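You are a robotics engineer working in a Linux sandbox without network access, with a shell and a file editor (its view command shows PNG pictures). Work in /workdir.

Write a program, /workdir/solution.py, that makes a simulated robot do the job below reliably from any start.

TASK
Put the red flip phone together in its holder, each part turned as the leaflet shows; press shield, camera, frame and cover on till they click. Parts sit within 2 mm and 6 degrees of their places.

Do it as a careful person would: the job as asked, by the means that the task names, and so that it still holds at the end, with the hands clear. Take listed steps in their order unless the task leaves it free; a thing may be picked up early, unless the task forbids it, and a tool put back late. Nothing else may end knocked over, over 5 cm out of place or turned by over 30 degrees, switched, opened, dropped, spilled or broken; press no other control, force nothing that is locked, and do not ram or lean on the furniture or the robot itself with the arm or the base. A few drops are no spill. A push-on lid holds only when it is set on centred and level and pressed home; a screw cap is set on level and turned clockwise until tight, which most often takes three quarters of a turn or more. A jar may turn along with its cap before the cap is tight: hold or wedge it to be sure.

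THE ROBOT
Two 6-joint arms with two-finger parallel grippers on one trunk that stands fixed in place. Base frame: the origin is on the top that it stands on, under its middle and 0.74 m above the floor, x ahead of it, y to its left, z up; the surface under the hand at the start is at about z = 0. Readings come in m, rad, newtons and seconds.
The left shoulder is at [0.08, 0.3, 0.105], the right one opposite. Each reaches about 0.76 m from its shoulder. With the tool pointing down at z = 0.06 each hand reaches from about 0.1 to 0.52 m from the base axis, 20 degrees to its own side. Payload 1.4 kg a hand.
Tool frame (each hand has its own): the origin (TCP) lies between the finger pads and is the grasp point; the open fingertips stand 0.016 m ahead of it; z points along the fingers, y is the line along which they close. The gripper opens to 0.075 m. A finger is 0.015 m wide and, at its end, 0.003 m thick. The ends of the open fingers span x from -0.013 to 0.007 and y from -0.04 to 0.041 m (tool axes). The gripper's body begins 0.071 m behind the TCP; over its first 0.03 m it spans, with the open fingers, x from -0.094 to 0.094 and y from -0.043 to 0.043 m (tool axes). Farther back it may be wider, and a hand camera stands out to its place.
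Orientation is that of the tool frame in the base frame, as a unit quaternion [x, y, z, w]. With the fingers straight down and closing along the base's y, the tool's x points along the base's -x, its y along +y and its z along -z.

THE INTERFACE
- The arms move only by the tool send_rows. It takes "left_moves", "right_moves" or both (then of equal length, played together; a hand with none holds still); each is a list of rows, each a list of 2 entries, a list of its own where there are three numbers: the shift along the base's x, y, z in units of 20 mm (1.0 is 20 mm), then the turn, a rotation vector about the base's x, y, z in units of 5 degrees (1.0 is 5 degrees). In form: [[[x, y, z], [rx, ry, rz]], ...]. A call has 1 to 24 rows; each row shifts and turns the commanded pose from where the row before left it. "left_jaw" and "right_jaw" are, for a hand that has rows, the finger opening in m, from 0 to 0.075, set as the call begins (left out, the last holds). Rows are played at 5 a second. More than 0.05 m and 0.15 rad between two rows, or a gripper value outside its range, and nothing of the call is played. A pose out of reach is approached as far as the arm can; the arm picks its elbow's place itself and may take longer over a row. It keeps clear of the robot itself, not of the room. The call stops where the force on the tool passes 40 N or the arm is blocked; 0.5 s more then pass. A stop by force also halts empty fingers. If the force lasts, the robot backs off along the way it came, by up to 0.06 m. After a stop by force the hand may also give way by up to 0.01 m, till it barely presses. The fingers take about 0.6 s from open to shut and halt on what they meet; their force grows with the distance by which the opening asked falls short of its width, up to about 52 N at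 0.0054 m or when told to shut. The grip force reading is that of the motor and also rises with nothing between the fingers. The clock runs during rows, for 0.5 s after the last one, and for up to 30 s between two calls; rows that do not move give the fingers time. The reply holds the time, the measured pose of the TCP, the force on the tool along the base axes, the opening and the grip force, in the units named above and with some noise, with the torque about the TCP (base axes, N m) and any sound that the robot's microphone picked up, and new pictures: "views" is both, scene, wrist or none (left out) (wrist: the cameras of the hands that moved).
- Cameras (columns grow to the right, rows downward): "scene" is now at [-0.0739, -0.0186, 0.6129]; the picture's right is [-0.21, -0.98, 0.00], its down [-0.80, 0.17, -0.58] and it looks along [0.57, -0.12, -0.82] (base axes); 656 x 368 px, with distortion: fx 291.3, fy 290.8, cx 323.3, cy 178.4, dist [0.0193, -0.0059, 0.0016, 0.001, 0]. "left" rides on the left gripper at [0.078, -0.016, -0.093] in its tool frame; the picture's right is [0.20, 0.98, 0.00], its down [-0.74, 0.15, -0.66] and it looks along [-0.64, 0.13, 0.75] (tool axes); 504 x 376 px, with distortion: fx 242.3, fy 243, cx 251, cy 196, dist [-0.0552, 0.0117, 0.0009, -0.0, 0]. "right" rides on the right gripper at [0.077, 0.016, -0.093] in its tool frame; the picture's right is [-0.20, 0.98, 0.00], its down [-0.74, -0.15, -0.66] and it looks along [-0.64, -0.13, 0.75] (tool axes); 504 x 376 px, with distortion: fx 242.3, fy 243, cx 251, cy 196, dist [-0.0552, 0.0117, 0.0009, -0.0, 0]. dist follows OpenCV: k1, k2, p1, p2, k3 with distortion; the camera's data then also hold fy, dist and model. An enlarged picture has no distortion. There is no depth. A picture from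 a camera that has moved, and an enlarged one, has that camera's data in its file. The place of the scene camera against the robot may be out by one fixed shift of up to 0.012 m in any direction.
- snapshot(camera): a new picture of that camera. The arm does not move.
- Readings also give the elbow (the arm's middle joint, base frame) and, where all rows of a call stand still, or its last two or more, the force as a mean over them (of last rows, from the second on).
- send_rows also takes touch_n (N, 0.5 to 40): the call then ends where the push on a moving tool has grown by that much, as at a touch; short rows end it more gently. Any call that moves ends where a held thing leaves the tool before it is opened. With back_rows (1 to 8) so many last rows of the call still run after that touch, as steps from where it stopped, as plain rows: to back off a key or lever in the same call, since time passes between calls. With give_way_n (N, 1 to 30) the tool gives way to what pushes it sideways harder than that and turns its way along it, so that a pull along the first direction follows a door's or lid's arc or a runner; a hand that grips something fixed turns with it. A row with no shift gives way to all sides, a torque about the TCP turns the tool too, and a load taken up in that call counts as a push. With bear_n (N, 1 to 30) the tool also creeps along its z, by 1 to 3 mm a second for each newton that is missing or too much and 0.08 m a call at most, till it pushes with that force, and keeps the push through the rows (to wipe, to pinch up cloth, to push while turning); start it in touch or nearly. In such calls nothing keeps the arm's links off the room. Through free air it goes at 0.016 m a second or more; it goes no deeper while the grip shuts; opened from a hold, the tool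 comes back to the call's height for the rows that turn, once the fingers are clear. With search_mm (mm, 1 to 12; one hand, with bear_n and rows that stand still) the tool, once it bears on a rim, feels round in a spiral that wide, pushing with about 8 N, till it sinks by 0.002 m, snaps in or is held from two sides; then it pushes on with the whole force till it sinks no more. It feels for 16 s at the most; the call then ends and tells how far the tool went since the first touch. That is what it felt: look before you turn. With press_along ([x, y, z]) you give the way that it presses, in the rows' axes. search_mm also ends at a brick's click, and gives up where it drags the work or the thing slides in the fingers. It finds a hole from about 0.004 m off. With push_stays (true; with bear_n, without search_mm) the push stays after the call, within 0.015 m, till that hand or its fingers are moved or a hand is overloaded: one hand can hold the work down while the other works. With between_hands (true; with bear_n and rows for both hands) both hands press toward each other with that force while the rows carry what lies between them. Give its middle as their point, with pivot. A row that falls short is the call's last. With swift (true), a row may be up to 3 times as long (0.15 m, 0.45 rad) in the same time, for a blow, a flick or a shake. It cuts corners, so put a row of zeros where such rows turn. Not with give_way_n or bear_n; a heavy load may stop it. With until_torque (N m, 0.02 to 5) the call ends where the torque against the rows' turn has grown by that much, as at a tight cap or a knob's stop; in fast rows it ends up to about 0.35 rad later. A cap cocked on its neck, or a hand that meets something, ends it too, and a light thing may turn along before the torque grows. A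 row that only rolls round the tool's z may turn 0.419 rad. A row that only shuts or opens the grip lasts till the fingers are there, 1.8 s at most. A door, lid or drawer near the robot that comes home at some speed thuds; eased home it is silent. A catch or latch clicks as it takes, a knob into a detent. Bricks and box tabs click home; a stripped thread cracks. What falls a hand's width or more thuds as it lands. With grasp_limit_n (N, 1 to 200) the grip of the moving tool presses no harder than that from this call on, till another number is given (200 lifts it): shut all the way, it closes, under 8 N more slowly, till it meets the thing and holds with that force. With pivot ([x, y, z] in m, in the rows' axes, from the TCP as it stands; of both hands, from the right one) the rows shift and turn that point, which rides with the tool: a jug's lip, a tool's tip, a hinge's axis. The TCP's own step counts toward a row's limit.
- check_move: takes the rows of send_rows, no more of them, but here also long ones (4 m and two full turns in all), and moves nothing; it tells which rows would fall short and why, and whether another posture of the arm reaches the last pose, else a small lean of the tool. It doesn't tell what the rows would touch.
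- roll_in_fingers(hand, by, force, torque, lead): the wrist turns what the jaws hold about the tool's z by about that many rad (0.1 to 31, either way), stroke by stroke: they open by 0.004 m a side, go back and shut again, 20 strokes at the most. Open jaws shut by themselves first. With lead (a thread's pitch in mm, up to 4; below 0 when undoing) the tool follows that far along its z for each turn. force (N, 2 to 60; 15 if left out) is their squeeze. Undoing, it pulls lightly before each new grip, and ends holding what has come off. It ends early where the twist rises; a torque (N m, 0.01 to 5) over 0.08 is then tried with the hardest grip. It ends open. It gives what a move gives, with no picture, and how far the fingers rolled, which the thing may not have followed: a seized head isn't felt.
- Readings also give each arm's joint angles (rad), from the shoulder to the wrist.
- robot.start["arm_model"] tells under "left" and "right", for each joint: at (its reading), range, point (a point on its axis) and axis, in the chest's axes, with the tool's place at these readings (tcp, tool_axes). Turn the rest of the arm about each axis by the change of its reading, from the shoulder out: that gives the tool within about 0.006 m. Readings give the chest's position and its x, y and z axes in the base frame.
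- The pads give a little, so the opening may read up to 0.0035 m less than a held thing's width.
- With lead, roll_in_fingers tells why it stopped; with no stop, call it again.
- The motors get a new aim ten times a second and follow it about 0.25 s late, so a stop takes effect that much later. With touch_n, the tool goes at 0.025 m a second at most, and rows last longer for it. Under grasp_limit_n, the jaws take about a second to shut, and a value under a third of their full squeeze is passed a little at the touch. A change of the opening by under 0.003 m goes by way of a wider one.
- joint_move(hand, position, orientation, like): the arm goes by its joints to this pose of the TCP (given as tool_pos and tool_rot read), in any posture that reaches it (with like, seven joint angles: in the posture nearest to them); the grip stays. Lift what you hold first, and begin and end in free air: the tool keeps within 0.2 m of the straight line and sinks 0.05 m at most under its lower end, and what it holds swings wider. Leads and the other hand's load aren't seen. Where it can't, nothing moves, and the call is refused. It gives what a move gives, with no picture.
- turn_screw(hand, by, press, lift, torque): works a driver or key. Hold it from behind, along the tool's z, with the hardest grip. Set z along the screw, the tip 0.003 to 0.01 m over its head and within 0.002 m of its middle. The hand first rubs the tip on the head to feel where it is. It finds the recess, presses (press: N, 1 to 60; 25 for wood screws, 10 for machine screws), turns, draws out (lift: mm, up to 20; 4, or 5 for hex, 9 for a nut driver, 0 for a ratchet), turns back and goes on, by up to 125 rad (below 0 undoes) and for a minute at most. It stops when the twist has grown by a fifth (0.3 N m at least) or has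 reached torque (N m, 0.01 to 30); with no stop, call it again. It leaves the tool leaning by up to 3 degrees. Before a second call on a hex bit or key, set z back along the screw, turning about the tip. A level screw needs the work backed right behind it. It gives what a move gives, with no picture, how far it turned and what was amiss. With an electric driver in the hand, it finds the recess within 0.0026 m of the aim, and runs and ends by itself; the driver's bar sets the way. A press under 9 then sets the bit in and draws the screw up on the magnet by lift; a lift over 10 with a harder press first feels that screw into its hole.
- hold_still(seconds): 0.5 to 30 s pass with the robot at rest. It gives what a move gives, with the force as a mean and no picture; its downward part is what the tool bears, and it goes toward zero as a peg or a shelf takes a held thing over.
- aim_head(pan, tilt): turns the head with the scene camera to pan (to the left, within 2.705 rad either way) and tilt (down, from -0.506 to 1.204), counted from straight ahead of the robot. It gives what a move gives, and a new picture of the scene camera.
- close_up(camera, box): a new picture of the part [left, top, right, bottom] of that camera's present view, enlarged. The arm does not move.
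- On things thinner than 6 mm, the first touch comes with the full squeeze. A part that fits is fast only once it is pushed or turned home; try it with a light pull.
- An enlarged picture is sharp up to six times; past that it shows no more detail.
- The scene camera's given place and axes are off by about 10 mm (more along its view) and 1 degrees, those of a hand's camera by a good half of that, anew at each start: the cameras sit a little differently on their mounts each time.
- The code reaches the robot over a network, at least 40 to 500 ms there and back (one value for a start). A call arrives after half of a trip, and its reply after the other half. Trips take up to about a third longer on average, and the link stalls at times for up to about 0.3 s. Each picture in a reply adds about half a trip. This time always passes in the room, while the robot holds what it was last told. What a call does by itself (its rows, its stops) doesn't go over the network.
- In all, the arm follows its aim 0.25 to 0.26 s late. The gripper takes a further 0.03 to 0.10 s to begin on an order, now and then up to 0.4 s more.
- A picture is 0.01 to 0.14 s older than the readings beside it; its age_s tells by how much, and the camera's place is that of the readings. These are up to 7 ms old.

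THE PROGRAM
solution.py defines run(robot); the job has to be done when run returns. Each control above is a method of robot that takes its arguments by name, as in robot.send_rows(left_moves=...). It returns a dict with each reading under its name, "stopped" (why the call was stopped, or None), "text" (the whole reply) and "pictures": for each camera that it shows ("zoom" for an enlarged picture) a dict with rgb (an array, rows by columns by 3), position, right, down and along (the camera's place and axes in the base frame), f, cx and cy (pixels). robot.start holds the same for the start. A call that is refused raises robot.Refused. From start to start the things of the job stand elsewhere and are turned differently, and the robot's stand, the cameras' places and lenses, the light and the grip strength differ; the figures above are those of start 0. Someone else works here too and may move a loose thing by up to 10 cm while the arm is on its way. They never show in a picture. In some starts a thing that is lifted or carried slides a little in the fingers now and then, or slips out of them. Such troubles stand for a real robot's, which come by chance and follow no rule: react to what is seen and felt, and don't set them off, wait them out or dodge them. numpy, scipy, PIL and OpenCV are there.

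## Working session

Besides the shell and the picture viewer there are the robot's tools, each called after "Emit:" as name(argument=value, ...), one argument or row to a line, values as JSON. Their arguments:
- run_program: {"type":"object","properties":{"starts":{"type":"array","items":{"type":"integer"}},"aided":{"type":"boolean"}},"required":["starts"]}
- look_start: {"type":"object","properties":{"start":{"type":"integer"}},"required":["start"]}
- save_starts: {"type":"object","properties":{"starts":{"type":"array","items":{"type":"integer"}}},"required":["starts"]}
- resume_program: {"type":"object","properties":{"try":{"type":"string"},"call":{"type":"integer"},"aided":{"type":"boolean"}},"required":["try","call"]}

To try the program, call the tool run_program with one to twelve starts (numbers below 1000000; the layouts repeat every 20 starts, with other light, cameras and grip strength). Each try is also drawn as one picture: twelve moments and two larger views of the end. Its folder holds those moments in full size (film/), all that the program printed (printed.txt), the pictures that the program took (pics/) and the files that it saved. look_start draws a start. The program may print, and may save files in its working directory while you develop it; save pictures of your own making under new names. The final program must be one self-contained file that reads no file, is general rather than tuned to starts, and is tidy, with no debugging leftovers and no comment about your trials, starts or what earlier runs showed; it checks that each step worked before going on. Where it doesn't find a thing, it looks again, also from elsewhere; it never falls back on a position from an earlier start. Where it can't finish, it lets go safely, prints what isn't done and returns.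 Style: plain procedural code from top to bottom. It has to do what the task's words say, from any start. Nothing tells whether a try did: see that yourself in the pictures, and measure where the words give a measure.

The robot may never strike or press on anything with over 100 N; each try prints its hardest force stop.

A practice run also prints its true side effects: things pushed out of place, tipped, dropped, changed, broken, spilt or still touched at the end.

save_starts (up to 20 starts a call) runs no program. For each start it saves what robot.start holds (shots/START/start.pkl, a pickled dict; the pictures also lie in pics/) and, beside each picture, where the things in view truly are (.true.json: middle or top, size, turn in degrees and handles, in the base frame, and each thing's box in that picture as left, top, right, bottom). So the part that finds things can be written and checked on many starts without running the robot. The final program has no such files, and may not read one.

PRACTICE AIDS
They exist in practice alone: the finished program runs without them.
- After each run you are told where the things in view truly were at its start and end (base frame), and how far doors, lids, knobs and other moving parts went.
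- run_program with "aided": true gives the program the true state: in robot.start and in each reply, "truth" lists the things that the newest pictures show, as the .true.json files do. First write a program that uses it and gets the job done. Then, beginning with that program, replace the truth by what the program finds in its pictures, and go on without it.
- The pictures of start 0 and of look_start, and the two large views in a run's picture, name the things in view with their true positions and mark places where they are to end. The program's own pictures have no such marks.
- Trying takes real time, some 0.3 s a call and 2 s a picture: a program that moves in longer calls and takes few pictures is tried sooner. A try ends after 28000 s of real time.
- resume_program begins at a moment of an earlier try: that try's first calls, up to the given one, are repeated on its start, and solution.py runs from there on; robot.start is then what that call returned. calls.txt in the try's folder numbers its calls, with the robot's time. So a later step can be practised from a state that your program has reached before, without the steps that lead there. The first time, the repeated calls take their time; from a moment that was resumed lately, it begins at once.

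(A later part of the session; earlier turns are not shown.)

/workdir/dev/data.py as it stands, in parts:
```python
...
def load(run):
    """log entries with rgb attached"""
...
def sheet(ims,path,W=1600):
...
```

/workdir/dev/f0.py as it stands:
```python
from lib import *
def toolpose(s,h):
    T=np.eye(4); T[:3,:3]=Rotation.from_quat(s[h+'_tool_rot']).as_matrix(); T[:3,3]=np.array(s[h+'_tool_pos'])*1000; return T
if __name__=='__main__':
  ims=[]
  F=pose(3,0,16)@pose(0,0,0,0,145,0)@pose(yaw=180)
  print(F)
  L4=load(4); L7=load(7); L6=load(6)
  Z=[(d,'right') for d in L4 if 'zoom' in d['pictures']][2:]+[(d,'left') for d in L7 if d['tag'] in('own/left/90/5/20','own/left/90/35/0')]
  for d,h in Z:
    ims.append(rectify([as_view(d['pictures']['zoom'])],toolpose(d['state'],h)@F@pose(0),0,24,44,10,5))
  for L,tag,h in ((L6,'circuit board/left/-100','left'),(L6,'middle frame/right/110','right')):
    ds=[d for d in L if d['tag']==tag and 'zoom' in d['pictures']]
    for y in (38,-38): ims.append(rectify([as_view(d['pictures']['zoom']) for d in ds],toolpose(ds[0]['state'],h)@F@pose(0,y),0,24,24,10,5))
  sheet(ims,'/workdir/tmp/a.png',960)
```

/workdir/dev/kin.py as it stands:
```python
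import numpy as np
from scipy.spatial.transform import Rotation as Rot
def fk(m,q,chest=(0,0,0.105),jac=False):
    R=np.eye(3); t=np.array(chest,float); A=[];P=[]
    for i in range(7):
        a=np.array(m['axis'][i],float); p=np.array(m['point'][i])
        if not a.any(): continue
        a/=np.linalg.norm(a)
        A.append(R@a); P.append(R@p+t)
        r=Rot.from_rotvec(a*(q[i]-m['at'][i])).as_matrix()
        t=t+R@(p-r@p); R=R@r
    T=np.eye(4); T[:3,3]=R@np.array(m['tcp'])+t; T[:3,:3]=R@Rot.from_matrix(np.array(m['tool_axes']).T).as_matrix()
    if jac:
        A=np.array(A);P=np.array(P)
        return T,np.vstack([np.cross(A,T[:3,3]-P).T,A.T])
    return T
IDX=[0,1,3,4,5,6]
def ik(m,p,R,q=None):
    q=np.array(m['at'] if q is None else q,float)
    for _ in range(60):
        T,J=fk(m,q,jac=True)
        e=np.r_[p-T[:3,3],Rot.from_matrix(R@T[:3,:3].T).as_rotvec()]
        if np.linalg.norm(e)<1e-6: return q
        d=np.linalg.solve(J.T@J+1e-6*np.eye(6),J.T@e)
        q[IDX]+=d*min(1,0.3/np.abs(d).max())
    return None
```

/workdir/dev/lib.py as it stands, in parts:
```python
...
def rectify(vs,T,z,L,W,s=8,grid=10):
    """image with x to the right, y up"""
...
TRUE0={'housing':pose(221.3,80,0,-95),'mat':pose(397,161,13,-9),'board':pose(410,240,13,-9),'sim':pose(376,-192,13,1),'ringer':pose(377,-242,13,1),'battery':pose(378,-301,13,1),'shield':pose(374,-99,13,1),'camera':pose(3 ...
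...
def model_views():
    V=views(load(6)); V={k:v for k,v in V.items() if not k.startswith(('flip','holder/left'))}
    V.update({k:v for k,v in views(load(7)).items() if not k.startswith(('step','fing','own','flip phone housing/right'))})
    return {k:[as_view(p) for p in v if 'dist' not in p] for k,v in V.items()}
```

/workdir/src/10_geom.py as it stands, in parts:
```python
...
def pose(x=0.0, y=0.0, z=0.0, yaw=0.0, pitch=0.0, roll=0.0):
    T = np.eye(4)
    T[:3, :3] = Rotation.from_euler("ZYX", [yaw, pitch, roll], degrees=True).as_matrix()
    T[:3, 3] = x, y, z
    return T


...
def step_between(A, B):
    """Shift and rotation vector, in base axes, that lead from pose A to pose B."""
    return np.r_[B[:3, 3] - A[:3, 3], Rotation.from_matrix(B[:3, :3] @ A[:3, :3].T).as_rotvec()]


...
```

```bash
cd /workdir && cat dev/m1.py dev/m2.py dev/f2.py dev/pfit.py
```

```text
from pfit import *
V=model_views(); R=rectangle
def T_(*e,boxes=[]): return dict(edges=np.vstack(e),boxes=boxes)
NB=(0,-0.3,-0.8)
def board(P): return T_(outline(R(0,0,100,46,2),1,BLUE),
    block(R(P('sx',-31),P('sy',0),P('sl',28.6),P('sw',18.4)),1,P('sz',2.4),WARM),
    outline(R(P('px',-6),P('py',0),P('pl',12),P('pw',30)),P('pz',2.2),WARM,FAR),outline(R(P('px',-6),P('py',0),P('pl',12),P('pw',30)),1,(0.5,0,-0.8),NEAR),
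    block(R(P('cx',22),P('cy',6),P('cl',16),P('cw',20)),1,P('cz',2.4),NB),
    outline(R(P('kx',40),P('ky',-13),P('kl',14.4),P('kl',14.4)),P('kz',3.6),(1,0,0)))
def mat(P): return T_(outline(R(0,0,66,42,1),4,(0,0,1),FAR),
    *[circle(P('x0',-27.2)+P('dx',11)*i,P('dy',13.2)*j,P('r',2.2),P('z',4),DARK) for i in range(4) for j in(-1,0,1)],
    circle(P('rx',22.2),0,P('r1',8.25),P('z',4),DARK,count=32),circle(P('rx',22.2),0,P('r2',3.5),P('z',4),LIGHT),
    mirrored(outline(R(P('qx',22.3),P('qy',15.4),P('ql',7.8),P('qw',6.2)),P('z',4),DARK),1))
def cover(P): return T_(block(R(0,0,106,52,P('r',4)),P('z0',0),P('z1',3.5),RED),circle(P('hx',40),P('hy',-13),P('hr',4),4,(-1,0.6,0.3),NEAR,24),
    *[outline(R(P('gx',35)+P('gd',2.5)*k,P('gy',9.5),P('gw',1),P('gl%d'%abs(k),[14,13,8][abs(k)])),4,(-1,0,0),step=1) for k in range(-2,3)])
def frame(P): return T_(block(R(0,0,106,52,P('r',4)),P('z0',0),P('z1',7),NB),outline(R(P('lx',13.5),0,P('ll',9),P('lw',30)),9,LIGHT),
    *[mirrored(circle(P('x%d'%k,x),P('sy',21),P('sr',1.3),9,WARM),1) for k,x in enumerate((13.5,-47))],
    block(R(P('wx',-20.3),0,P('wl',50.8),P('ww',34.8)),P('wz1',9),P('wz0',3),(0,.3,.8)),block(R(P('kx',40),P('ky',-13),P('kl',14),P('kl',14)),P('wz1',9),P('kz0',7),(0,.3,.8)),
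    circle(P('rx',35),P('ry',9.5),P('rr',10.4),P('wz1',9),DARK,FAR,32),circle(P('rx',35),P('ry',9.5),P('rr',10.4),P('rz',7),LIGHT,FAR,32))
def housing(P): return T_(block(R(0,0,106,52,P('r',4)),P('z0',6.5),P('z1',11.5),RED),
    *[outline(R(P('x0',-41.2)+P('dx',11)*i,P('dy',13.2)*j,P('hl',9.3),P('hw',11.4)),10,(-1,0,0)) for i in range(4) for j in(-1,0,1)],
    outline(R(P('wx',8.3),0,P('wl',18),P('ww',38)),10,(-1,0,0)),outline(R(P('ox',45),0,P('ol',5),P('ow',14)),P('oz',11.5),(0,1,0)),
    outline(R(P('px',-14),0,P('pl',67),P('pw',43)),P('pz',11.5),(-1,0,0),FAR),outline(R(P('px',-14),0,P('pl',67),P('pw',43)),10,(1,0,0),FAR),
    outline(R(0,0,P('il',101),P('iw',47),2),P('iz',13),(-1,0,0),FAR),outline(R(0,0,P('il',101),P('iw',47),2),P('pz',11.5),(1,0,0),FAR),
    outline(R(0,0,P('al',103),P('aw',49),2),P('iz',13),(1,0,0),NEAR),outline(R(0,0,P('al',103),P('aw',49),2),P('az',11.5),(-1,0,0),NEAR),
    outline(R(0,0,106,52,4),P('zb',0),NB,NEAR),boxes=[[53,-15,0,59,15,13]])
def battery(P): return T_(block(R(0,0,50,34,1),P('z0',0),P('z1',5.8),(.8,-.1,-.8)),outline(R(P('x',21.7),0,P('l',5.3),P('w',33.2)),6,(0,0,1)))
def shield(P): return T_(block(R(0,0,P('l',19),23),P('z0',0),P('z1',3),YELLOW,0.7),*[circle(P('dx',5)*i,P('dy',7)*j,P('r',.7),3,DARK) for i in(-1,1) for j in(-1,0,1)])
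def sim(P): return T_(outline(np.array([[12.5,7.5],[-12.5,7.5],[-12.5,-7.5],[12.5-P('c',3),-7.5],[12.5,-7.5+P('c',3)]]),0.8,LIGHT,step=.7),outline(R(P('x',-8.5),0,P('l',7),P('w',13)),0.8,GREEN,step=.7))
def ringer(P): return T_(circle(0,0,P('r1',8),4,DARK,count=48),circle(0,0,P('r2',3.5),P('z2',4),(1,0,0),count=32),circle(0,0,10,P('z1',3.6),DARK,FAR,48))
def camera(P): return T_(block(R(0,0,11,11),0,P('z1',4.5),DARK,0.5),circle(0,0,P('r1',2.5),P('z2',6),LIGHT,count=24),circle(0,0,P('r2',1.5),P('z2',6),DARK,count=16))
def holder(P): return T_(outline(R(0,0,P('l',138),P('w',84),6),10,WARM,FAR),outline(R(0,0,P('l',138),P('w',84),6),0,WARM,NEAR))
if __name__=='__main__':
  ims=[]; out={}
  for n in sys.argv[1:]:
    b=globals()[n]; th=b(lambda n,v:v); ks=[k for k in V if k.startswith(LONG[n])]; Ts=[]; print(n)
    small=n in('shield','sim','ringer','camera')
    for k in ks:
        s,T=search(mos(V[k]),th,TRUE0[n],25,range(-8,9,2) if n!='ringer' else [0],0.6 if small else 1.5)[0]
        Ts.append(fit(V[k],th,T,spread(10,10,4,4),1.4 if small else 3)[0])
    th,Ts,vals=pfit(b,[V[k] for k in ks],Ts,reaches=(1,.7,.5,.4,.3,.3,.3) if n!='holder' else (4,3,2,2,1,1))
    pickle.dump((ks,Ts,th),open(f'/workdir/tmp/fit_{n}.pkl','wb'))
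    if n=='holder': ims+=[rectify(V[ks[i]],Ts[i],10,150,100,5) for i in (1,2)]
    if small: ims.append(rectify(V[ks[0]],Ts[0],th['edges'][:,2].max(),30,30,10,5))
  if ims: sheet(ims,'/workdir/tmp/a.png',1600)
from pfit import *
V=model_views(); R=rectangle
def holder(P):
    c=P('c',0.5); xi,yi=53+c,26+c; t=P('t',5); xo,yo=xi+t,yi+t; x0=P('x0',42.4); y0=P('y0',15.5); z=10; h=z+P('h',7)
    def wall(a,b,top,tone): return np.vstack([line(a,b,z,tone,NEAR,1),line(a,b,top,tone,FAR,1)])
    br=np.vstack([wall((xo,y0),(xo,yo),h,DARK),wall((xo,yo),(x0,yo),h,DARK),wall((x0,yo),(x0,yi+2),h,DARK),line((x0,yi),(xi-1,yi),z,DARK,NEAR,1),line((xi,yi-1),(xi,y0),z,DARK,NEAR,1),wall((xi+2,y0),(xo,y0),h,DARK)])
    B=[[min(sx*a,sx*xo)+.1,min(sy*b,sy*yo)+.1,z,max(sx*a,sx*xo)-.1,max(sy*b,sy*yo)-.1,h-.1] for sx in(1,-1) for sy in (1,-1) for a,b in ((x0,yi),(xi,y0))]
    yw=P('yw',8); yx=P('yx',-58.5); yh=z+P('yh',7)
    return dict(edges=np.vstack([mirrored(mirrored(br,0),1),wall((yx,yw),(yx,-yw),yh,YELLOW),mirrored(wall((yx+3,yw),(yx,yw),yh,YELLOW),1),
      outline(R(P('px',0),0,P('l',136),P('w',84),P('r',6)),P('pz',8.8),WARM,ALL,3)]),boxes=B)
ks=[k for k in V if k.startswith('holder')]; th=holder(lambda n,v:v); T2=[]
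for k in ks:
    best=max([fit(V[k],th,T,spread(10,10,3,3),3) for dz in (-5,0,5) for s,T in search(mos(V[k]),th,pose(372,24,dz),20,range(-4,5,2),1.2,2)],key=lambda r:r[1]); T2.append(best[0])
th,Ts,vals=pfit(holder,[V[k] for k in ks],T2,reaches=(2,2,1.5,1.5,1,1,.7,.5,.4,.3),sig=2)
for T in Ts: print(to_twist(T)*[1,1,1,57,57,57])
pickle.dump((ks,Ts,th),open(f'/workdir/tmp/fit_holder2.pkl','wb'))
# rests, with the parts on them, in the whole pictures
def flat(p):
    K=np.array([[p['f'],0,p['cx']],[0,p['fy'],p['cy']],[0,0,1]]); K2=K.copy(); K2[1,1]=p['f']
    return as_view(dict(p,rgb=cv2.undistort(p['rgb'],K,np.array(p['dist'],float),None,K2)))
W=views(load(6)); W.update(views(load(7)))
for rest,parts,l,w in (('wide',dict(cover=84,board=0,mat=-80),120,222),('narrow',dict(shield=104,camera=56,sim=11,ringer=-39,battery=-98),60,240)):
    F={n:pickle.load(open(f'/workdir/tmp/fit_{n}.pkl','rb')) for n in parts}; G=[];Ts=[]
    for n in parts:
        for k,T in zip(*F[n][:2]):
            G.append(V[k]+[flat(W[k][0])]); Ts.append(T@pose(0,-parts[n],-13))
    def build(P):
        E=[outline(R(0,0,l,w,P('r',6)),P('z',3),WARM,FAR,2)]
        for n in parts:
            e=F[n][2]['edges'].copy(); e[:,:3]*=1+P('s_'+n,0)/100
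            E.append(moved(e,pose(P('x_'+n,0),P('y_'+n,parts[n]),P('z_'+n,13) if n not in('board','sim') else 13)))
        return dict(edges=np.vstack(E),boxes=[])
    pfit(build,G,Ts,reaches=(4,3,2,1.4,1,.7,.5,.4,.3,.3),sig=2)
from pfit import *
from f0 import toolpose
OUT=pickle.load(open('/workdir/tmp/fing.pkl','rb'))
K=(-0.2,-0.4,-0.6)
def tip(P):
    pts=[(P('a0',0),1.15),(0,1.5),(P('a1',-.12),2.0),(P('a2',-.3),2.45),(-.6,P('b0',2.85)),(-1.1,P('b1',3.2))]
    e=[line(a,b,0,K,step=.15) for a,b in zip(pts,pts[1:])]+[line((P('p',-.42),.2),(P('p',-.42),.75),0,K,step=.15)]
    e[-2][:,2]=P('z1',0.8)*(-.6-e[-2][:,0])/.5
    o=line((-1.1,P('b1',3.2)),(-3,P('b2',3.8)),0,K,step=.15); o[:,2]=P('z1',0.8)+P('dz',1.5)*(-1.1-o[:,0])
    return np.vstack(e+[o])
def build(P): return dict(edges=np.vstack([mirrored(moved(tip(P),pose(0,w/2)),1) for w in (75,12)]),boxes=[])
G=[OUT[i] for i in (1,2,3,5)]
th,Ts,vals=pfit(build,[[o[0] for o in g[1][:2]+g[1][8:]] for g in G],[g[2] for g in G],dev=spread(5,5,.7,.7))
for g,T in zip(G,Ts): print(to_twist(inv(g[2])@T)*[1,1,1,57,57,57])
# hull overlay
L=load('/workdir/runs/010_start7'); ims=[]
UP=pose(0,0,0,0,180,0)
Gt=np.eye(4); Gt[:3,3]=Ts[0][:3,3]; Gt=Gt@UP
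SEC=[(0,0,6.5,3),(25,-6,13,8),(60,-14,20,28),(75,-16,22,32)]
for tag in ('right/75','right/30'):
    d=[d for d in L if d['tag']==tag][0]; p=d['pictures']['right']; v=as_view(p); w=d['right_grip_width']*1000
    Km=np.array([[p['f'],0,p['cx']],[0,p['fy'],p['cy']],[0,0,1]]); im=cv2.undistort(p['rgb'],Km,np.array(p['dist'],float))
    for s in (1,-1):
        for a,b in zip(SEC,SEC[1:]):
            X=np.array([[x,s*(w/2+y),z] for z,x0,x1,t in (a,b) for x in (x0,x1) for y in (0,t)])
            cv2.polylines(im,[cv2.convexHull(pixels(v,apply(inv(v['camera'])@toolpose(d,'right')@Gt,X)).astype(np.int32))],True,(255,255,0))
    ims.append(im[120:])
V=views(load(7)); L7=load(7)
for tag in ('fing/left/90/35/20',):
    m=mosaic(V[tag]); v=as_view(m); d=[d for d in L7 if d['tag']==tag][-1]; T=toolpose(d['state'],'left')@pose(3,0,16)@UP
    ims.append(rectify([v],T@pose(0,10,0,0,0,90),0,50,40,8,5))
sheet(ims,'/workdir/tmp/a.png',1600)
from lib import *
def mos(vs):
    return as_view(mosaic([dict(rgb=v['image'].astype(np.uint8),f=v['f'],cx=v['centre'][0],cy=v['centre'][1],position=v['camera'][:3,3]/1000,right=v['camera'][:3,0],down=v['camera'][:3,1],along=v['camera'][:3,2]) for v in vs]))
def pfit(build,groups,Ts,reaches=(1.5,1,0.7,0.5,0.4,0.3,0.3),sig=1.0,quiet=False,dev=spread(10,10,5,5)):
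    vals={}
    def P(n,v): return vals.setdefault(n,v)
    build(P); names=list(vals); init=dict(vals); n=len(names); G=list(Ts); Ts=list(Ts)
    for reach in reaches:
        th=build(P); E=th['edges']; D=[]
        for k in names:
            for eps in (1e-4,-1e-4):
                vals[k]+=eps; E2=build(P)['edges']; vals[k]-=eps
                if len(E2)==len(E): break
            D.append((E2[:,:3]-E[:,:3])/eps)
        D=np.array(D); th2=dict(th,edges=np.c_[E,np.arange(len(E))])
        H=np.zeros((n+6*len(Ts),)*2); g=np.zeros(len(H)); st=[]
        for i,vs in enumerate(groups):
            Ts[i],sh,_=fit(vs,th,Ts[i],dev,reach); rr=[]
            for v in vs:
                e=visible(v,th2,Ts[i])
                if not len(e): continue
                f,nr,ok,sc=match_edges(v,e,Ts[i],reach); err,J=edge_errors(v,e,Ts[i],f,nr)
                w=ok*np.maximum(1-(err/np.maximum(1.3*reach*sc,1.5))**2,0)**2/0.5**2
                A=np.zeros((len(e),len(H))); A[:,:n]=np.einsum('knc,nc->nk',D[:,e[:,10].astype(int)],J[:,:3]); A[:,n+6*i:n+6*i+6]=J
                H+=A.T@(A*w[:,None]); g+=A.T@(w*err); rr+=list(np.abs(err/sc)[ok])
            st.append('%.2f/%.3f'%(sh,np.median(rr) if rr else 9))
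            H[n+6*i:n+6*i+6,n+6*i:n+6*i+6]+=np.diag(1/dev**2)
        H[:n,:n]+=np.eye(n)/sig**2; g[:n]+=np.array([init[k]-vals[k] for k in names])/sig**2
        d=np.linalg.solve(H,g); C=np.sqrt(np.diag(np.linalg.inv(H)))
        for j,k in enumerate(names): vals[k]+=d[j]
        for i in range(len(Ts)): Ts[i]=Ts[i]@from_twist(d[n+6*i:n+6*i+6])
    if not quiet:
        print('  ',' '.join(st)); print('  ',' '.join('%s=%.2f%s'%(k,vals[k],'(%.2f)'%c if c>0.05 else '') for k,c in zip(names,C)))
    return build(P),Ts,vals
```

```bash
cd /workdir && ls runs runs/006*/pics | head -80; ls tmp; ls shots/0 shots/0/pics; cat shots/0/pics/000_scene.true.json | head -c 3000
```

```text
runs:
002_start1
003_start0
004_start0
005_start0
006_start0
007_start0
008_start0
009_start0
010_start12
010_start7
010_start9

runs/006_start0/pics:
000_left.json
000_left.png
000_right.json
000_right.png
000_scene.json
000_scene.png
002_left.json
002_left.png
003_zoom.json
003_zoom.png
004_zoom.json
004_zoom.png
005_zoom.json
005_zoom.png
006_zoom.json
006_zoom.png
009_left.json
009_left.png
010_zoom.json
010_zoom.png
011_zoom.json
011_zoom.png
012_zoom.json
012_zoom.png
013_zoom.json
013_zoom.png
015_left.json
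015_left.png
016_zoom.json
016_zoom.png
018_zoom.json
018_zoom.png
021_left.json
021_left.png
022_zoom.json
022_zoom.png
023_zoom.json
023_zoom.png
024_zoom.json
024_zoom.png
025_zoom.json
025_zoom.png
027_left.json
027_left.png
028_zoom.json
028_zoom.png
029_zoom.json
029_zoom.png
030_zoom.json
030_zoom.png
032_zoom.json
032_zoom.png
034_left.json
034_left.png
035_zoom.json
035_zoom.png
036_zoom.json
036_zoom.png
039_left.json
039_left.png
040_zoom.json
040_zoom.png
041_zoom.json
041_zoom.png
042_zoom.json
042_zoom.png
a.png
b.png
fing.pkl
fit_battery.pkl
fit_board.pkl
fit_camera.pkl
fit_cover.pkl
fit_frame.pkl
fit_holder.pkl
fit_holder2.pkl
fit_housing.pkl
fit_mat.pkl
fit_ringer.pkl
fit_shield.pkl
fit_sim.pkl
sc0.png
sc12.png
sc18.png
sc6.png
shots/0:
pics
start.pkl

shots/0/pics:
000_left.json
000_left.png
000_left.true.json
000_right.json
000_right.png
000_right.true.json
000_scene.json
000_scene.png
000_scene.true.json
{"time_s": 0.0, "things": [{"name": "flip phone housing", "centre": [0.221, 0.077, 0.007], "size": [0.052, 0.112, 0.013], "yaw": 175.0, "tilt": 0, "foot_top_z": [0.0, 0.013], "box": [226, 224, 281, 253]}, {"name": "key mat", "centre": [0.397, 0.161, 0.015], "size": [0.042, 0.066, 0.004], "yaw": -99.0, "tilt": 0, "foot_top_z": [0.013, 0.017], "box": [204, 166, 226, 188]}, {"name": "circuit board", "centre": [0.41, 0.24, 0.015], "size": [0.046, 0.1, 0.004], "yaw": -99.0, "tilt": 0, "foot_top_z": [0.013, 0.017], "box": [167, 162, 196, 196]}, {"name": "sim card", "centre": [0.376, -0.192, 0.013], "size": [0.015, 0.025, 0.001], "yaw": -89.0, "tilt": 0, "foot_top_z": [0.013, 0.014], "box": [353, 158, 362, 166]}, {"name": "ringer", "centre": [0.377, -0.242, 0.015], "size": [0.02, 0.02, 0.004], "yaw": -89.0, "tilt": 0, "foot_top_z": [0.013, 0.017], "box": [372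, 155, 380, 161]}, {"name": "flat battery", "centre": [0.378, -0.301, 0.016], "size": [0.034, 0.05, 0.006], "yaw": -89.0, "tilt": 0, "foot_top_z": [0.013, 0.019], "box": [388, 146, 408, 163]}, {"name": "shield can", "centre": [0.374, -0.099, 0.014], "size": [0.023, 0.019, 0.003], "yaw": -89.0, "tilt": 0, "foot_top_z": [0.013, 0.016], "box": [316, 164, 327, 172]}, {"name": "camera module", "centre": [0.375, -0.147, 0.016], "size": [0.011, 0.011, 0.006], "yaw": -89.0, "tilt": 0, "foot_top_z": [0.013, 0.019], "box": [337, 162, 343, 167]}, {"name": "middle frame", "centre": [0.123, -0.116, 0.005], "size": [0.052, 0.106, 0.009], "yaw": 134.0, "tilt": 0, "foot_top_z": [0.0, 0.009], "box": [325, 242, 381, 291]}, {"name": "battery cover", "centre": [0.423, 0.323, 0.015], "size": [0.052, 0.106, 0.004], "yaw": -99.0, "tilt": 0, "foot_top_z": [0.013, 0.017], "box": [128, 161, 163, 199]}, {"name": "wide parts rest", "centre": [0.41, 0.24, 0.007], "size": [0.222, 0.12, 0.013], "yaw": -99.0, "tilt": 0, "foot_top_z": [0.0, 0.013], "box": [130, 161, 232, 204]}, {"name": "narrow parts rest", "centre": [0.376, -0.203, 0.007], "size": [0.24, 0.06, 0.013], "yaw": -89.0, "tilt": 0, "foot_top_z": [0.0, 0.013], "box": [314, 150, 409, 182]}, {"name": "case hood", "centre": [0.41, 0.565, 0.04], "size": [0.072, 0.05, 0.081], "yaw": -90.0, "tilt": 0, "foot_top_z": [0.0, 0.081], "box": [51, 187, 59, 203]}, {"name": "leaflet", "centre": [0.621, 0.039, 0.133], "size": [0.42, 0.193, 0.265], "yaw": -89.0, "tilt": 0, "foot_top_z": [0.0, 0.265], "box": [142, 2, 336, 148]}, {"name": "board rest", "centre": [0.46, 0.675, 0.007], "size": [0.076, 0.056, 0.013], "yaw": -90.0, "tilt": 0, "foot_top_z": [0.0, 0.013]}]}
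```

View /workdir/start0/pics/000_scene.png

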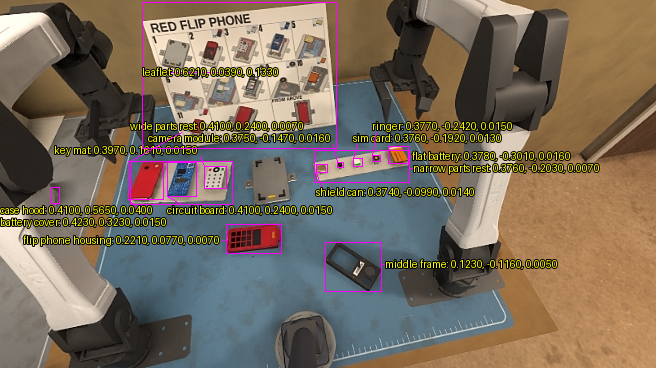

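```bash
cd /workdir/dev && cat > /tmp/v.py <<'E'
from pfit import *
V=model_views()
print({k:len(v) for k,v in V.items()})
ims=[]
for n,L,W,z in (('holder2',146,94,10),('housing',124,60,11),('board',110,56,2),('frame',116,60,9),('cover',116,60,4),('mat',76,56,4),('battery',60,56,6),('shield',30,56,3),('sim',34,56,1),('ringer',28,56,4),('camera',22,56,5)):
    ks,Ts,th=pickle.load(open(f'/workdir/tmp/fit_{n}.pkl','rb'))
    ims.append(rectify(V[ks[0]],Ts[0],z,L,W,3.6,0))
sheet(ims,'/workdir/tmp/a.png',1400)
E
PYTHONPATH=. python3 /tmp/v.py; cat e2.py e3.py
```

```text
def run(robot):
    robot=init(robot)
    T={t['name']:t for t in robot.start['truth']}
    T['holder']=dict(centre=[0.37,0.03,0.01])
    plan=[('left','battery cover',(-60,0,70)),('left','circuit board',(-100,-45,0,60)),('left','key mat',(-60,0,60)),('left','flip phone housing',(-150,-90,-20,50)),('left','holder',(-100,-50,0,25)),('left',None,()),
      ('right','flat battery',(-60,0,70)),('right','ringer',(-60,0,70)),('right','sim card',(-60,0,70)),('right','camera module',(-50,0,70)),('right','shield can',(-50,0,70)),('right','holder',(-25,0,50,100)),('right','middle frame',(170,110,50,-20)),('right',None,())]
    for h,name,yaws in plan:
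        s=1 if h=='left' else -1
        if name is None:
            odd(go(robot,h,[0.33,s*0.3,0.1],ori(0))); continue
        for k,yaw in enumerate(yaws):
            c=np.array(T[name]['centre']); d=Rot.from_euler('z',yaw,degrees=True).apply([1,0,0])
            big=name in('battery cover','circuit board','key mat','flip phone housing','holder','middle frame')
            off=0.02 if big else (0.04 if k==1 else -0.01)
            lean=-8 if name=='holder' else 0
            p=c+d*off; p[2]=0.06
            if name=='holder': p=c+d*0.0; p[2]=0.06
            TAG[0]='%s/%s/%d'%(name,h,yaw)
            odd(go(robot,h,p,ori(yaw,lean)))
            r=go(robot,h,p,views='wrist')
            if name=='holder':
                uv=proj(r['pictures'][h],c+np.array([[a,b,0] for a in(-.085,.085) for b in (-.06,.06)]))
                b=[*uv.min(0),*uv.max(0)]; z=2.2
            else:
                t=T[name]; uv=proj(r['pictures'][h],c+Rot.from_euler('z',t['yaw'],degrees=True).apply(np.array([[a,b,0] for a in(-.5,.5) for b in (-.5,.5)])*t['size']))
                b=[*uv.min(0),*uv.max(0)]; m=20
                b=[b[0]-m,b[1]-m,b[2]+m,b[3]+m]; z=2.8 if big else 3.5
            tiles(robot,h,b,z)
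    save()
def travel(robot,h,p,yaw,lean=0,roll=0,**k):
    m=robot.start['arm_model'][h]; s=1 if h=='left' else -1
    q0=ik(m,CMD[h][0],CMD[h][1].as_matrix(),robot.last[h+'_joint angles'])
    b=np.arctan2(p[1]-s*0.3,p[0]-0.06)
    R=ori(yaw,-lean,roll)
    w=(b-np.radians(yaw)+np.pi)%(2*np.pi)-np.pi
    q1=ik(m,np.array(p),R.as_matrix(),[-s*b,0.4,0,1.4,1.2,1.57,-s*w])
    rg=np.array(m['range'])
    if q1 is None or (q1<rg[:,0]-1e-6).any() or (q1>rg[:,1]+1e-6).any():
        print('unreachable',TAG[0],q1); return None
    for n in range(1,80):
        Ts=[fk(m,q0+(q1-q0)*t) for t in np.linspace(0,1,n+1)]
        rows=[[list((B[:3,3]-A[:3,3])/0.02),list(np.degrees(Rot.from_matrix(B[:3,:3]@A[:3,:3].T).as_rotvec())/5)] for A,B in zip(Ts,Ts[1:])]
        if max(np.linalg.norm(r[0]) for r in rows)<1.8 and max(np.linalg.norm(r[1]) for r in rows)<1.6: break
    CMD[h]=[np.array(p,float),R]
    rows+=[[[0,0,0],[0,0,0]]]*2
    for i in range(0,len(rows),24):
        r=robot.send_rows(**{h+'_moves':rows[i:i+24]},**(k if i+24>=len(rows) else {})); odd(r)
    return r
def run(robot):
    robot=init(robot)
    T={t['name']:t for t in robot.start['truth']}
    T['holder']=dict(centre=[0.37,0.03,0.01],size=[0.09,0.14,0.02],yaw=-90)
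    def view(h,name,yaw,lean,z,off,zoom):
        t=T[name]; c=np.array(t['centre']); d=Rot.from_euler('z',yaw,degrees=True).apply([1,0,0])
        p=c+d*off; p[2]=z; TAG[0]='%s/%s/%d/%d'%(name,h,yaw,lean)
        r=travel(robot,h,p,yaw,lean,views='wrist')
        if r is None: return
        uv=proj(r['pictures'][h],c+Rot.from_euler('z',t['yaw'],degrees=True).apply(np.array([[a,b,0] for a in(-.5,.5) for b in (-.5,.5)])*t['size']))
        m=16; tiles(robot,h,[*(uv.min(0)-m),*(uv.max(0)+m)],zoom)
    h='left'
    # small steps over the board
    TAG[0]='step/init'; travel(robot,h,[0.41,0.24,0.05],0,5,views='wrist')
    k=0
    for ax in range(3):
        for s in (1,-1):
            for i in range(7):
                p=CMD[h][0].copy(); p[ax]+=s*0.0007; TAG[0]='step/%d'%k; k+=1
                odd(go(robot,h,p)); robot.close_up(camera=h,box=[130,85,370,265])
    view(h,'battery cover',0,40,0.075,-0.03,3)
    view(h,'circuit board',0,40,0.075,-0.03,4)
    view(h,'key mat',0,40,0.075,-0.03,4)
    view(h,'holder',-20,40,0.075,-0.03,3)
    for yaw in (0,-50,-100,-150): view(h,'flip phone housing',yaw,0,0.05,0.02,3)
    view(h,'flip phone housing',-130,40,0.075,-0.03,3)
    travel(robot,h,[0.33,0.3,0.1],-60,20)
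    h='right'
    travel(robot,h,[0.33,-0.3,0.1],0,30)
    for n in ('flat battery','ringer','sim card','camera module','shield can'): view(h,n,0,40,0.07,-0.0,4)
    view(h,'middle frame',100,40,0.075,-0.03,3)
    view(h,'flip phone housing',90,0,0.05,0.02,3)
    # fingers seen by the other hand
    for a,b,s in (('right','left',1),('left','right',-1)):
        travel(robot,a,[0.3,-s*0.2,0.1],s*60,30); travel(robot,b,[0.3,s*0.2,0.1],-s*60,30)
        for yaw,lean,jaw in ((90,35,0.02),(90,35,0.0),(90,5,0.02),(45,5,0.02),(0,5,0.02)):
            TAG[0]='fing/%s/%d/%d/%d'%(a,yaw,lean,jaw*1000)
            r=travel(robot,a,[0.3,-s*0.03,0.085],s*yaw,lean,**{a+'_jaw':jaw})
            r=travel(robot,b,[0.3,s*0.035,0.115],-s*90,48,views='wrist')
            if r is None: continue
            uv=proj(r['pictures'][b],np.array(r[a+'_tool_pos']))
            tiles(robot,b,[uv[0]-40,uv[1]-45,uv[0]+40,uv[1]+45],4)
            TAG[0]='own/%s/%d/%d/%d'%(a,yaw,lean,jaw*1000)
            robot.close_up(camera=a,box=[200,130,300,205])
    save()Traceback (most recent call last):
  File "/tmp/v.py", line 1, in <module>
    from pfit import *
  File "/workdir/dev/pfit.py", line 1, in <module>
    from lib import *
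  File "/workdir/dev/lib.py", line 2, in <module>
    from data import *
  File "/workdir/dev/data.py", line 1, in <module>
    import numpy as np, cv2, pickle, json, glob, os
ModuleNotFoundError: No module named 'cv2'
```

View /workdir/tmp/a.png

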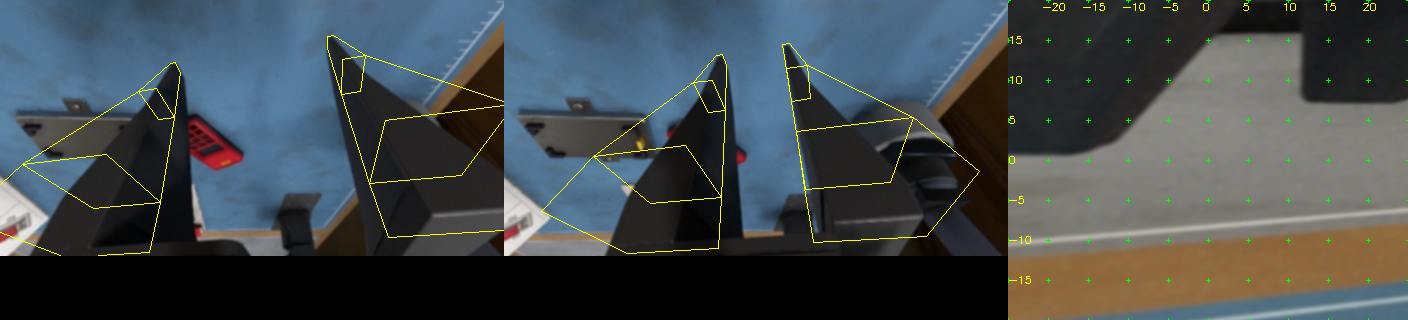

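```bash
cd /workdir/dev && cp /tmp/v.py v.py && python3 v.py
```

```text
{'battery cover/left/-60': 4, 'battery cover/left/0': 4, 'battery cover/left/70': 2, 'circuit board/left/-100': 4, 'circuit board/left/-45': 4, 'circuit board/left/0': 2, 'circuit board/left/60': 4, 'key mat/left/-60': 2, 'key mat/left/0': 2, 'key mat/left/60': 1, 'flat battery/right/-60': 1, 'flat battery/right/0': 2, 'flat battery/right/70': 2, 'ringer/right/-60': 1, 'ringer/right/0': 1, 'ringer/right/70': 1, 'sim card/right/-60': 1, 'sim card/right/0': 1, 'sim card/right/70': 1, 'camera module/right/-50': 1, 'camera module/right/0': 1, 'camera module/right/70': 1, 'shield can/right/-50': 1, 'shield can/right/0': 1, 'shield can/right/70': 1, 'holder/right/-25': 4, 'holder/right/0': 4, 'holder/right/50': 4, 'holder/right/100': 4, 'middle frame/right/170': 4, 'middle frame/right/110': 4, 'middle frame/right/50': 2, 'middle frame/right/-20': 4, 'battery cover/left/0/40': 2, 'circuit board/left/0/40': 4, 'key mat/left/0/40': 4, 'holder/left/-20/40': 4, 'flip phone housing/left/0/0': 4, 'flip phone housing/left/-50/0': 4, 'flip phone housing/left/-100/0': 2, 'flip phone housing/left/-150/0': 4, 'flip phone housing/left/-130/40': 4, 'flat battery/right/0/40': 2, 'ringer/right/0/40': 1, 'sim card/right/0/40': 1, 'camera module/right/0/40': 1, 'shield can/right/0/40': 1, 'middle frame/right/100/40': 4}
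```

View /workdir/tmp/a.png

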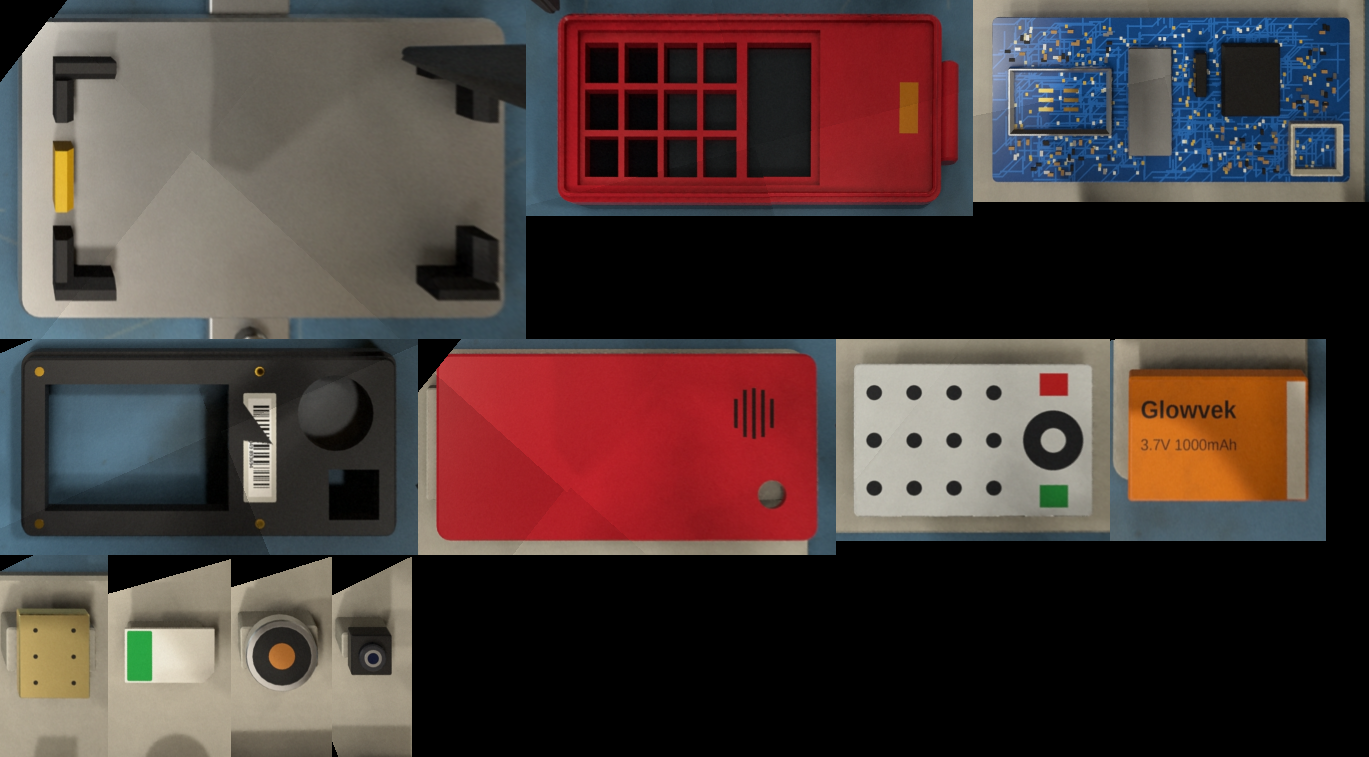

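```bash
cd /workdir/dev && cat e5.py a2.py && cat > v.py <<'E'
from pfit import *
V=model_views()
L=load(6)+load(7)
S={d['tag']:d['state'] for d in L}
for n in ('board','cover','mat','housing','frame','battery'):
    ks,Ts,th=pickle.load(open(f'/workdir/tmp/fit_{n}.pkl','rb'))
    for k,T in zip(ks,Ts):
        h=k.split('/')[1]; s=S[k]; H=np.eye(4); H[:3,:3]=Rotation.from_quat(s[h+'_tool_rot']).as_matrix(); H[:3,3]=np.array(s[h+'_tool_pos'])*1000
        Ht=TRUE0[n]@inv(T)@H; e=step_between(H,Ht)
        b=np.degrees(np.arctan2(H[1,3]-(300 if h=='left' else -300),H[0,3]-60)); R=pose(yaw=b)[:3,:3]
        print('%-32s'%k,'radial axes: dp',e[:3]@R,'dr',np.degrees(e[3:])@R,' tool axes dp',e[:3]@H[:3,:3],np.degrees(e[3:])@H[:3,:3])
E
python3 v.py; python3 -c "
import pickle;s=pickle.load(open('/workdir/shots/0/start.pkl','rb'));print(s.keys());print(s['arm_model']['left']);print({k:v for k,v in s['pictures']['left'].items() if k!='rgb'})"
```

```text
def run(robot):
    robot=init(robot); h='left'; m=robot.start['arm_model'][h]
    TAG[0]='init'; travel(robot,h,[0.41,0.3,0.05],0,5)
    f=lambda a,n=1:' '.join('%.*f'%(n,x) for x in a)
    def series(name,steps,**k):
        TAG[0]=name; P=[]; p0=np.array(robot.last[h+'_tool_pos'])
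        for d in steps:
            r=go(robot,h,CMD[h][0]+np.array(d)/1000,**k); odd(r); P.append((np.array(r[h+'_tool_pos'])-p0)*1000)
        for a in range(3): print(name,'xyz'[a],f(np.array(P)[:,a]))
    series('tiny',[[0.001,0,0],[-0.001,0,0]]*10)
    series('y.1',[[0,0.1,0]]*40)
    series('y-.2',[[0,-0.2,0]]*30)
    series('y+-4',[[0,4,0],[0,-4,0]]*10)
    series('z+-4',[[0,0,4],[0,0,-4]]*10)
    series('x+-6',[[6,0,0],[-6,0,0]]*10)
    series('x+-6t',[[6,0,0],[-6,0,0]]*10,touch_n=35)
    series('z-.2',[[0,0,-0.2]]*30)
    save()
from lib import *
from kin import *
L=load(8); th=pickle.load(open('/workdir/tmp/fit_board.pkl','rb'))[2]
m=pickle.load(open('/workdir/shots/0/start.pkl','rb'))['arm_model']['left']
f=lambda a,n=1:' '.join('%.*f'%(n,x) for x in a)
for tag in ('zero','hold'):
    P=np.array([d['left_tool_pos'] for d in L if d['tag']==tag])*1000-[410,240,50]
    for a in range(3): print(tag,a,f(P[:,a]))
q0=ik(m,L[0]['cmd']['left'][0],Rotation.from_quat(L[0]['cmd']['left'][1]).as_matrix()); _,J=fk(m,q0,jac=True)
print(J[:3])
for j in (0,1,3,4,5):
    P=np.array([d['left_tool_pos'] for d in L if d['tag']=='j%d'%j])*1000; P-=P[0]
    c=J[:3,IDX.index(j)]; a=P@c/(c@c)
    print(j,f(a),'| other',f([np.abs(P-a[:,None]*c).max()]))
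T=None
for d in L:
    if 'zoom' in d['pictures']:
        v=as_view(d['pictures']['zoom']); s=d['state']
        Tr=np.eye(4); Tr[:3,:3]=Rotation.from_quat(s['left_tool_rot']).as_matrix(); Tr[:3,3]=np.array(s['left_tool_pos'])*1000
        if T is None:
            T=search(v,th,TRUE0['board'],20,[0],1.5)[0][1]; T=fit([v],th,T,spread(10,10,5,5),3)[0]; T0=T.copy(); X=inv(v['camera'])@Tr@pose(z=16); p0=(v['camera']@X)[:3,3]
        T,sh,I=fit([v],th,T,spread(10,10,5,5),2)
        true=T0@inv(T)@v['camera']@X; read=v['camera']@X
        rr=read@pose(z=-16); qr=ik(m,rr[:3,3]/1000,rr[:3,:3],q0); rr=true@pose(z=-16); qt=ik(m,rr[:3,3]/1000,rr[:3,:3],q0)
        print(d['tag'],'r',f(read[:3,3]-p0),'|t',f(true[:3,3]-p0,2),'|dq',f((q0-qr)[IDX]*1000,1),'|qt-qr',f((qt-qr)[IDX]*1000,1))
circuit board/left/-100          radial axes: dp [-2.05 -2.47 -0.77] dr [-0.28  0.72 -0.4 ]  tool axes dp [-2.33 -2.19  0.8 ] [ 0.74 -0.23  0.4 ]
circuit board/left/-45           radial axes: dp [ 1.65 -3.5   0.53] dr [ 0.06  1.08 -0.76]  tool axes dp [-3.32 -1.98 -0.49] [0.56 0.93 0.75]
circuit board/left/0             radial axes: dp [ 3.08 -1.13  1.05] dr [-0.46  1.01 -0.72]  tool axes dp [-2.88 -1.59 -1.02] [0.31 1.08 0.72]
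circuit board/left/60            radial axes: dp [1.25 1.17 0.79] dr [-0.91  1.05 -0.81]  tool axes dp [-1.57 -0.65 -0.81] [-0.59  1.25  0.82]
circuit board/left/0/40          radial axes: dp [ 1.9  -1.01 -0.68] dr [ 0.39  1.83 -0.8 ]  tool axes dp [-0.85 -1.32  1.62] [-0.02  1.74  1.06]
battery cover/left/-60           radial axes: dp [-0.44 -2.83  0.69] dr [-0.88  0.9  -0.34]  tool axes dp [-2.22 -1.81 -0.67] [ 1.22 -0.3   0.33]
battery cover/left/0             radial axes: dp [ 0.77 -1.87  4.85] dr [-3.05 -1.09 -1.66]  tool axes dp [-0.93 -1.84 -4.83] [ 2.99 -1.28  1.65]
battery cover/left/70            radial axes: dp [1.58 0.8  1.23] dr [-1.39  1.16 -0.68]  tool axes dp [-1.41 -1.05 -1.25] [-0.42  1.75  0.69]
battery cover/left/0/40          radial axes: dp [ 1.36 -2.07 -0.86] dr [ 0.03  1.15 -0.98]  tool axes dp [-0.6  -1.98  1.61] [0.64 1.15 0.73]
key mat/left/-60                 radial axes: dp [ 0.24 -1.13  0.97] dr [-0.54  1.35 -0.6 ]  tool axes dp [-0.85 -0.79 -0.96] [1.22 0.8  0.59]
key mat/left/0                   radial axes: dp [ 2.03 -0.03  1.43] dr [-0.3   1.7  -0.64]  tool axes dp [-1.89 -0.75 -1.41] [-0.32  1.7   0.63]
key mat/left/60                  radial axes: dp [0.47 1.42 1.47] dr [-0.08  1.54 -0.68]  tool axes dp [-1.47 -0.18 -1.48] [-1.5   0.37  0.68]
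key mat/left/0/40                radial axes: dp [-1.01 -0.41  0.48] dr [ 0.32  2.   -0.81]  tool axes dp [ 0.52  0.03 -1.07] [-0.33  1.71  1.32]
flip phone housing/left/0/0      radial axes: dp [ 0.57  3.18 -0.61] dr [-0.13  1.23 -1.29]  tool axes dp [-2.8   1.6   0.65] [-0.84  0.89  1.31]
flip phone housing/left/-50/0    radial axes: dp [ 0.84  2.54 -1.59] dr [ 0.22  1.24 -0.76]  tool axes dp [-1.01  2.46  1.61] [-0.3   1.22  0.77]
flip phone housing/left/-100/0   radial axes: dp [-1.98  0.84 -2.24] dr [ 0.45  1.31 -0.78]  tool axes dp [ 2.   -0.71  2.26] [0.54 1.28 0.78]
flip phone housing/left/-150/0   radial axes: dp [-4.86  0.58 -2.36] dr [ 0.33  1.15 -0.82]  tool axes dp [ 0.47 -4.84  2.43] [1.15 0.32 0.82]
flip phone housing/left/-130/40  radial axes: dp [0.5  0.21 2.74] dr [ 0.02 -0.38 -0.55]  tool axes dp [-1.01  0.5  -2.56] [-0.13 -0.16  0.64]
middle frame/right/170           radial axes: dp [-6.49  8.83  0.77] dr [-0.11 -0.7  -0.85]  tool axes dp [-9.11  6.08 -0.69] [0.7  0.14 0.84]
middle frame/right/110           radial axes: dp [-0.36 13.07  0.07] dr [-0.32 -0.82 -0.7 ]  tool axes dp [-7.33 10.82 -0.02] [ 0.73 -0.48  0.7 ]
middle frame/right/50            radial axes: dp [ 7.71 10.5  -0.19] dr [-1.93 -0.46 -0.84]  tool axes dp [-3.89 12.43  0.2 ] [ 1.67 -1.07  0.85]
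middle frame/right/-20           radial axes: dp [-0.17  5.64  8.07] dr [-0.24 -1.67 -0.82]  tool axes dp [ 0.2   5.57 -8.12] [ 0.21 -1.67  0.83]
middle frame/right/100/40        radial axes: dp [-2.18 10.33  5.7 ] dr [-1.61 -0.55 -1.23]  tool axes dp [-5.82 10.15 -2.64] [2.08 0.29 0.02]
flat battery/right/-60           radial axes: dp [8.18 2.5  4.45] dr [-2.   -1.03 -1.2 ]  tool axes dp [-1.75  8.35 -4.49] [ 0.06 -2.24  1.21]
flat battery/right/0             radial axes: dp [2.96 7.61 5.45] dr [-0.16 -1.92 -1.4 ]  tool axes dp [-2.97  7.66 -5.38] [ 0.16 -1.92  1.39]
flat battery/right/70            radial axes: dp [-9.13  6.12  6.89] dr [-0.14 -2.11 -1.63]  tool axes dp [-2.92 10.66 -6.78] [ 2.04 -0.55  1.63]
flat battery/right/0/40          radial axes: dp [-3.39  9.2  10.86] dr [ 0.52 -0.99 -1.17]  tool axes dp [ -4.28   9.24 -10.51] [ 0.34 -0.99  1.23]
dict_keys(['stopped', 'text', 'clock', 'left_tool_pos', 'left_tool_rot', 'left_ft_force', 'left_wrist_torque', 'left_grip_width', 'left_finger_force', 'left_joint angles', 'left_elbow', 'right_tool_pos', 'right_tool_rot', 'right_ft_force', 'right_wrist_torque', 'right_grip_width', 'right_finger_force', 'right_joint angles', 'right_elbow', 'chest position', 'chest axes', 'head pan, tilt', 'pictures', 'arm_model'])
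{'at': [0.00471, 0.43337, 0.0, 1.27287, 1.42768, 1.56312, 0.01239], 'range': [[-2.58309, 3.01942], [-1.53589, 2.05949], [0.0, 0.0], [0.03491, 3.05433], [-1.53589, 1.53589], [0.03491, 3.10669], [-2.05949, 2.05949]], 'point': [[0.06, 0.3, -0.0409], [0.08, 0.2999, 0.0], [0.08, 0.2999, 0.0], [0.1909, 0.2994, 0.2396], [0.4417, 0.2982, 0.266], [0.4818, 0.298, 0.1923], [0.4426, 0.2979, 0.1567]], 'axis': [[0.0, 0.0, -1.0], [0.0048, 1.0, 0.0], [0.0, 0.0, 0.0], [0.0048, 1.0, 0.0], [0.0048, 1.0, 0.0], [1.0, -0.0048, 0.0076], [-0.0076, 0.0078, 0.9999]], 'slides': [False, False, False, False, False, False, False], 'tcp': [0.3996, 0.2965, 0.0254], 'tool_axes': [[-0.9999, -0.0077, -0.0075], [-0.0076, 0.9999, -0.0078], [0.0076, -0.0078, -0.9999]]}
{'position': array([0.3221, 0.2802, 0.2234]), 'right': array([-0.2094,  0.9778, -0.0097]), 'down': array([0.732 , 0.1633, 0.6615]), 'along': array([ 0.6483,  0.1314, -0.7499]), 'f': 242.3, 'cx': 251.0, 'cy': 196.0, 'fy': 243.0, 'dist': array([-0.0552,  0.0117,  0.0009, -0.    ,  0.    ]), 'model': 'radial', 'age_s': 0.079}
```

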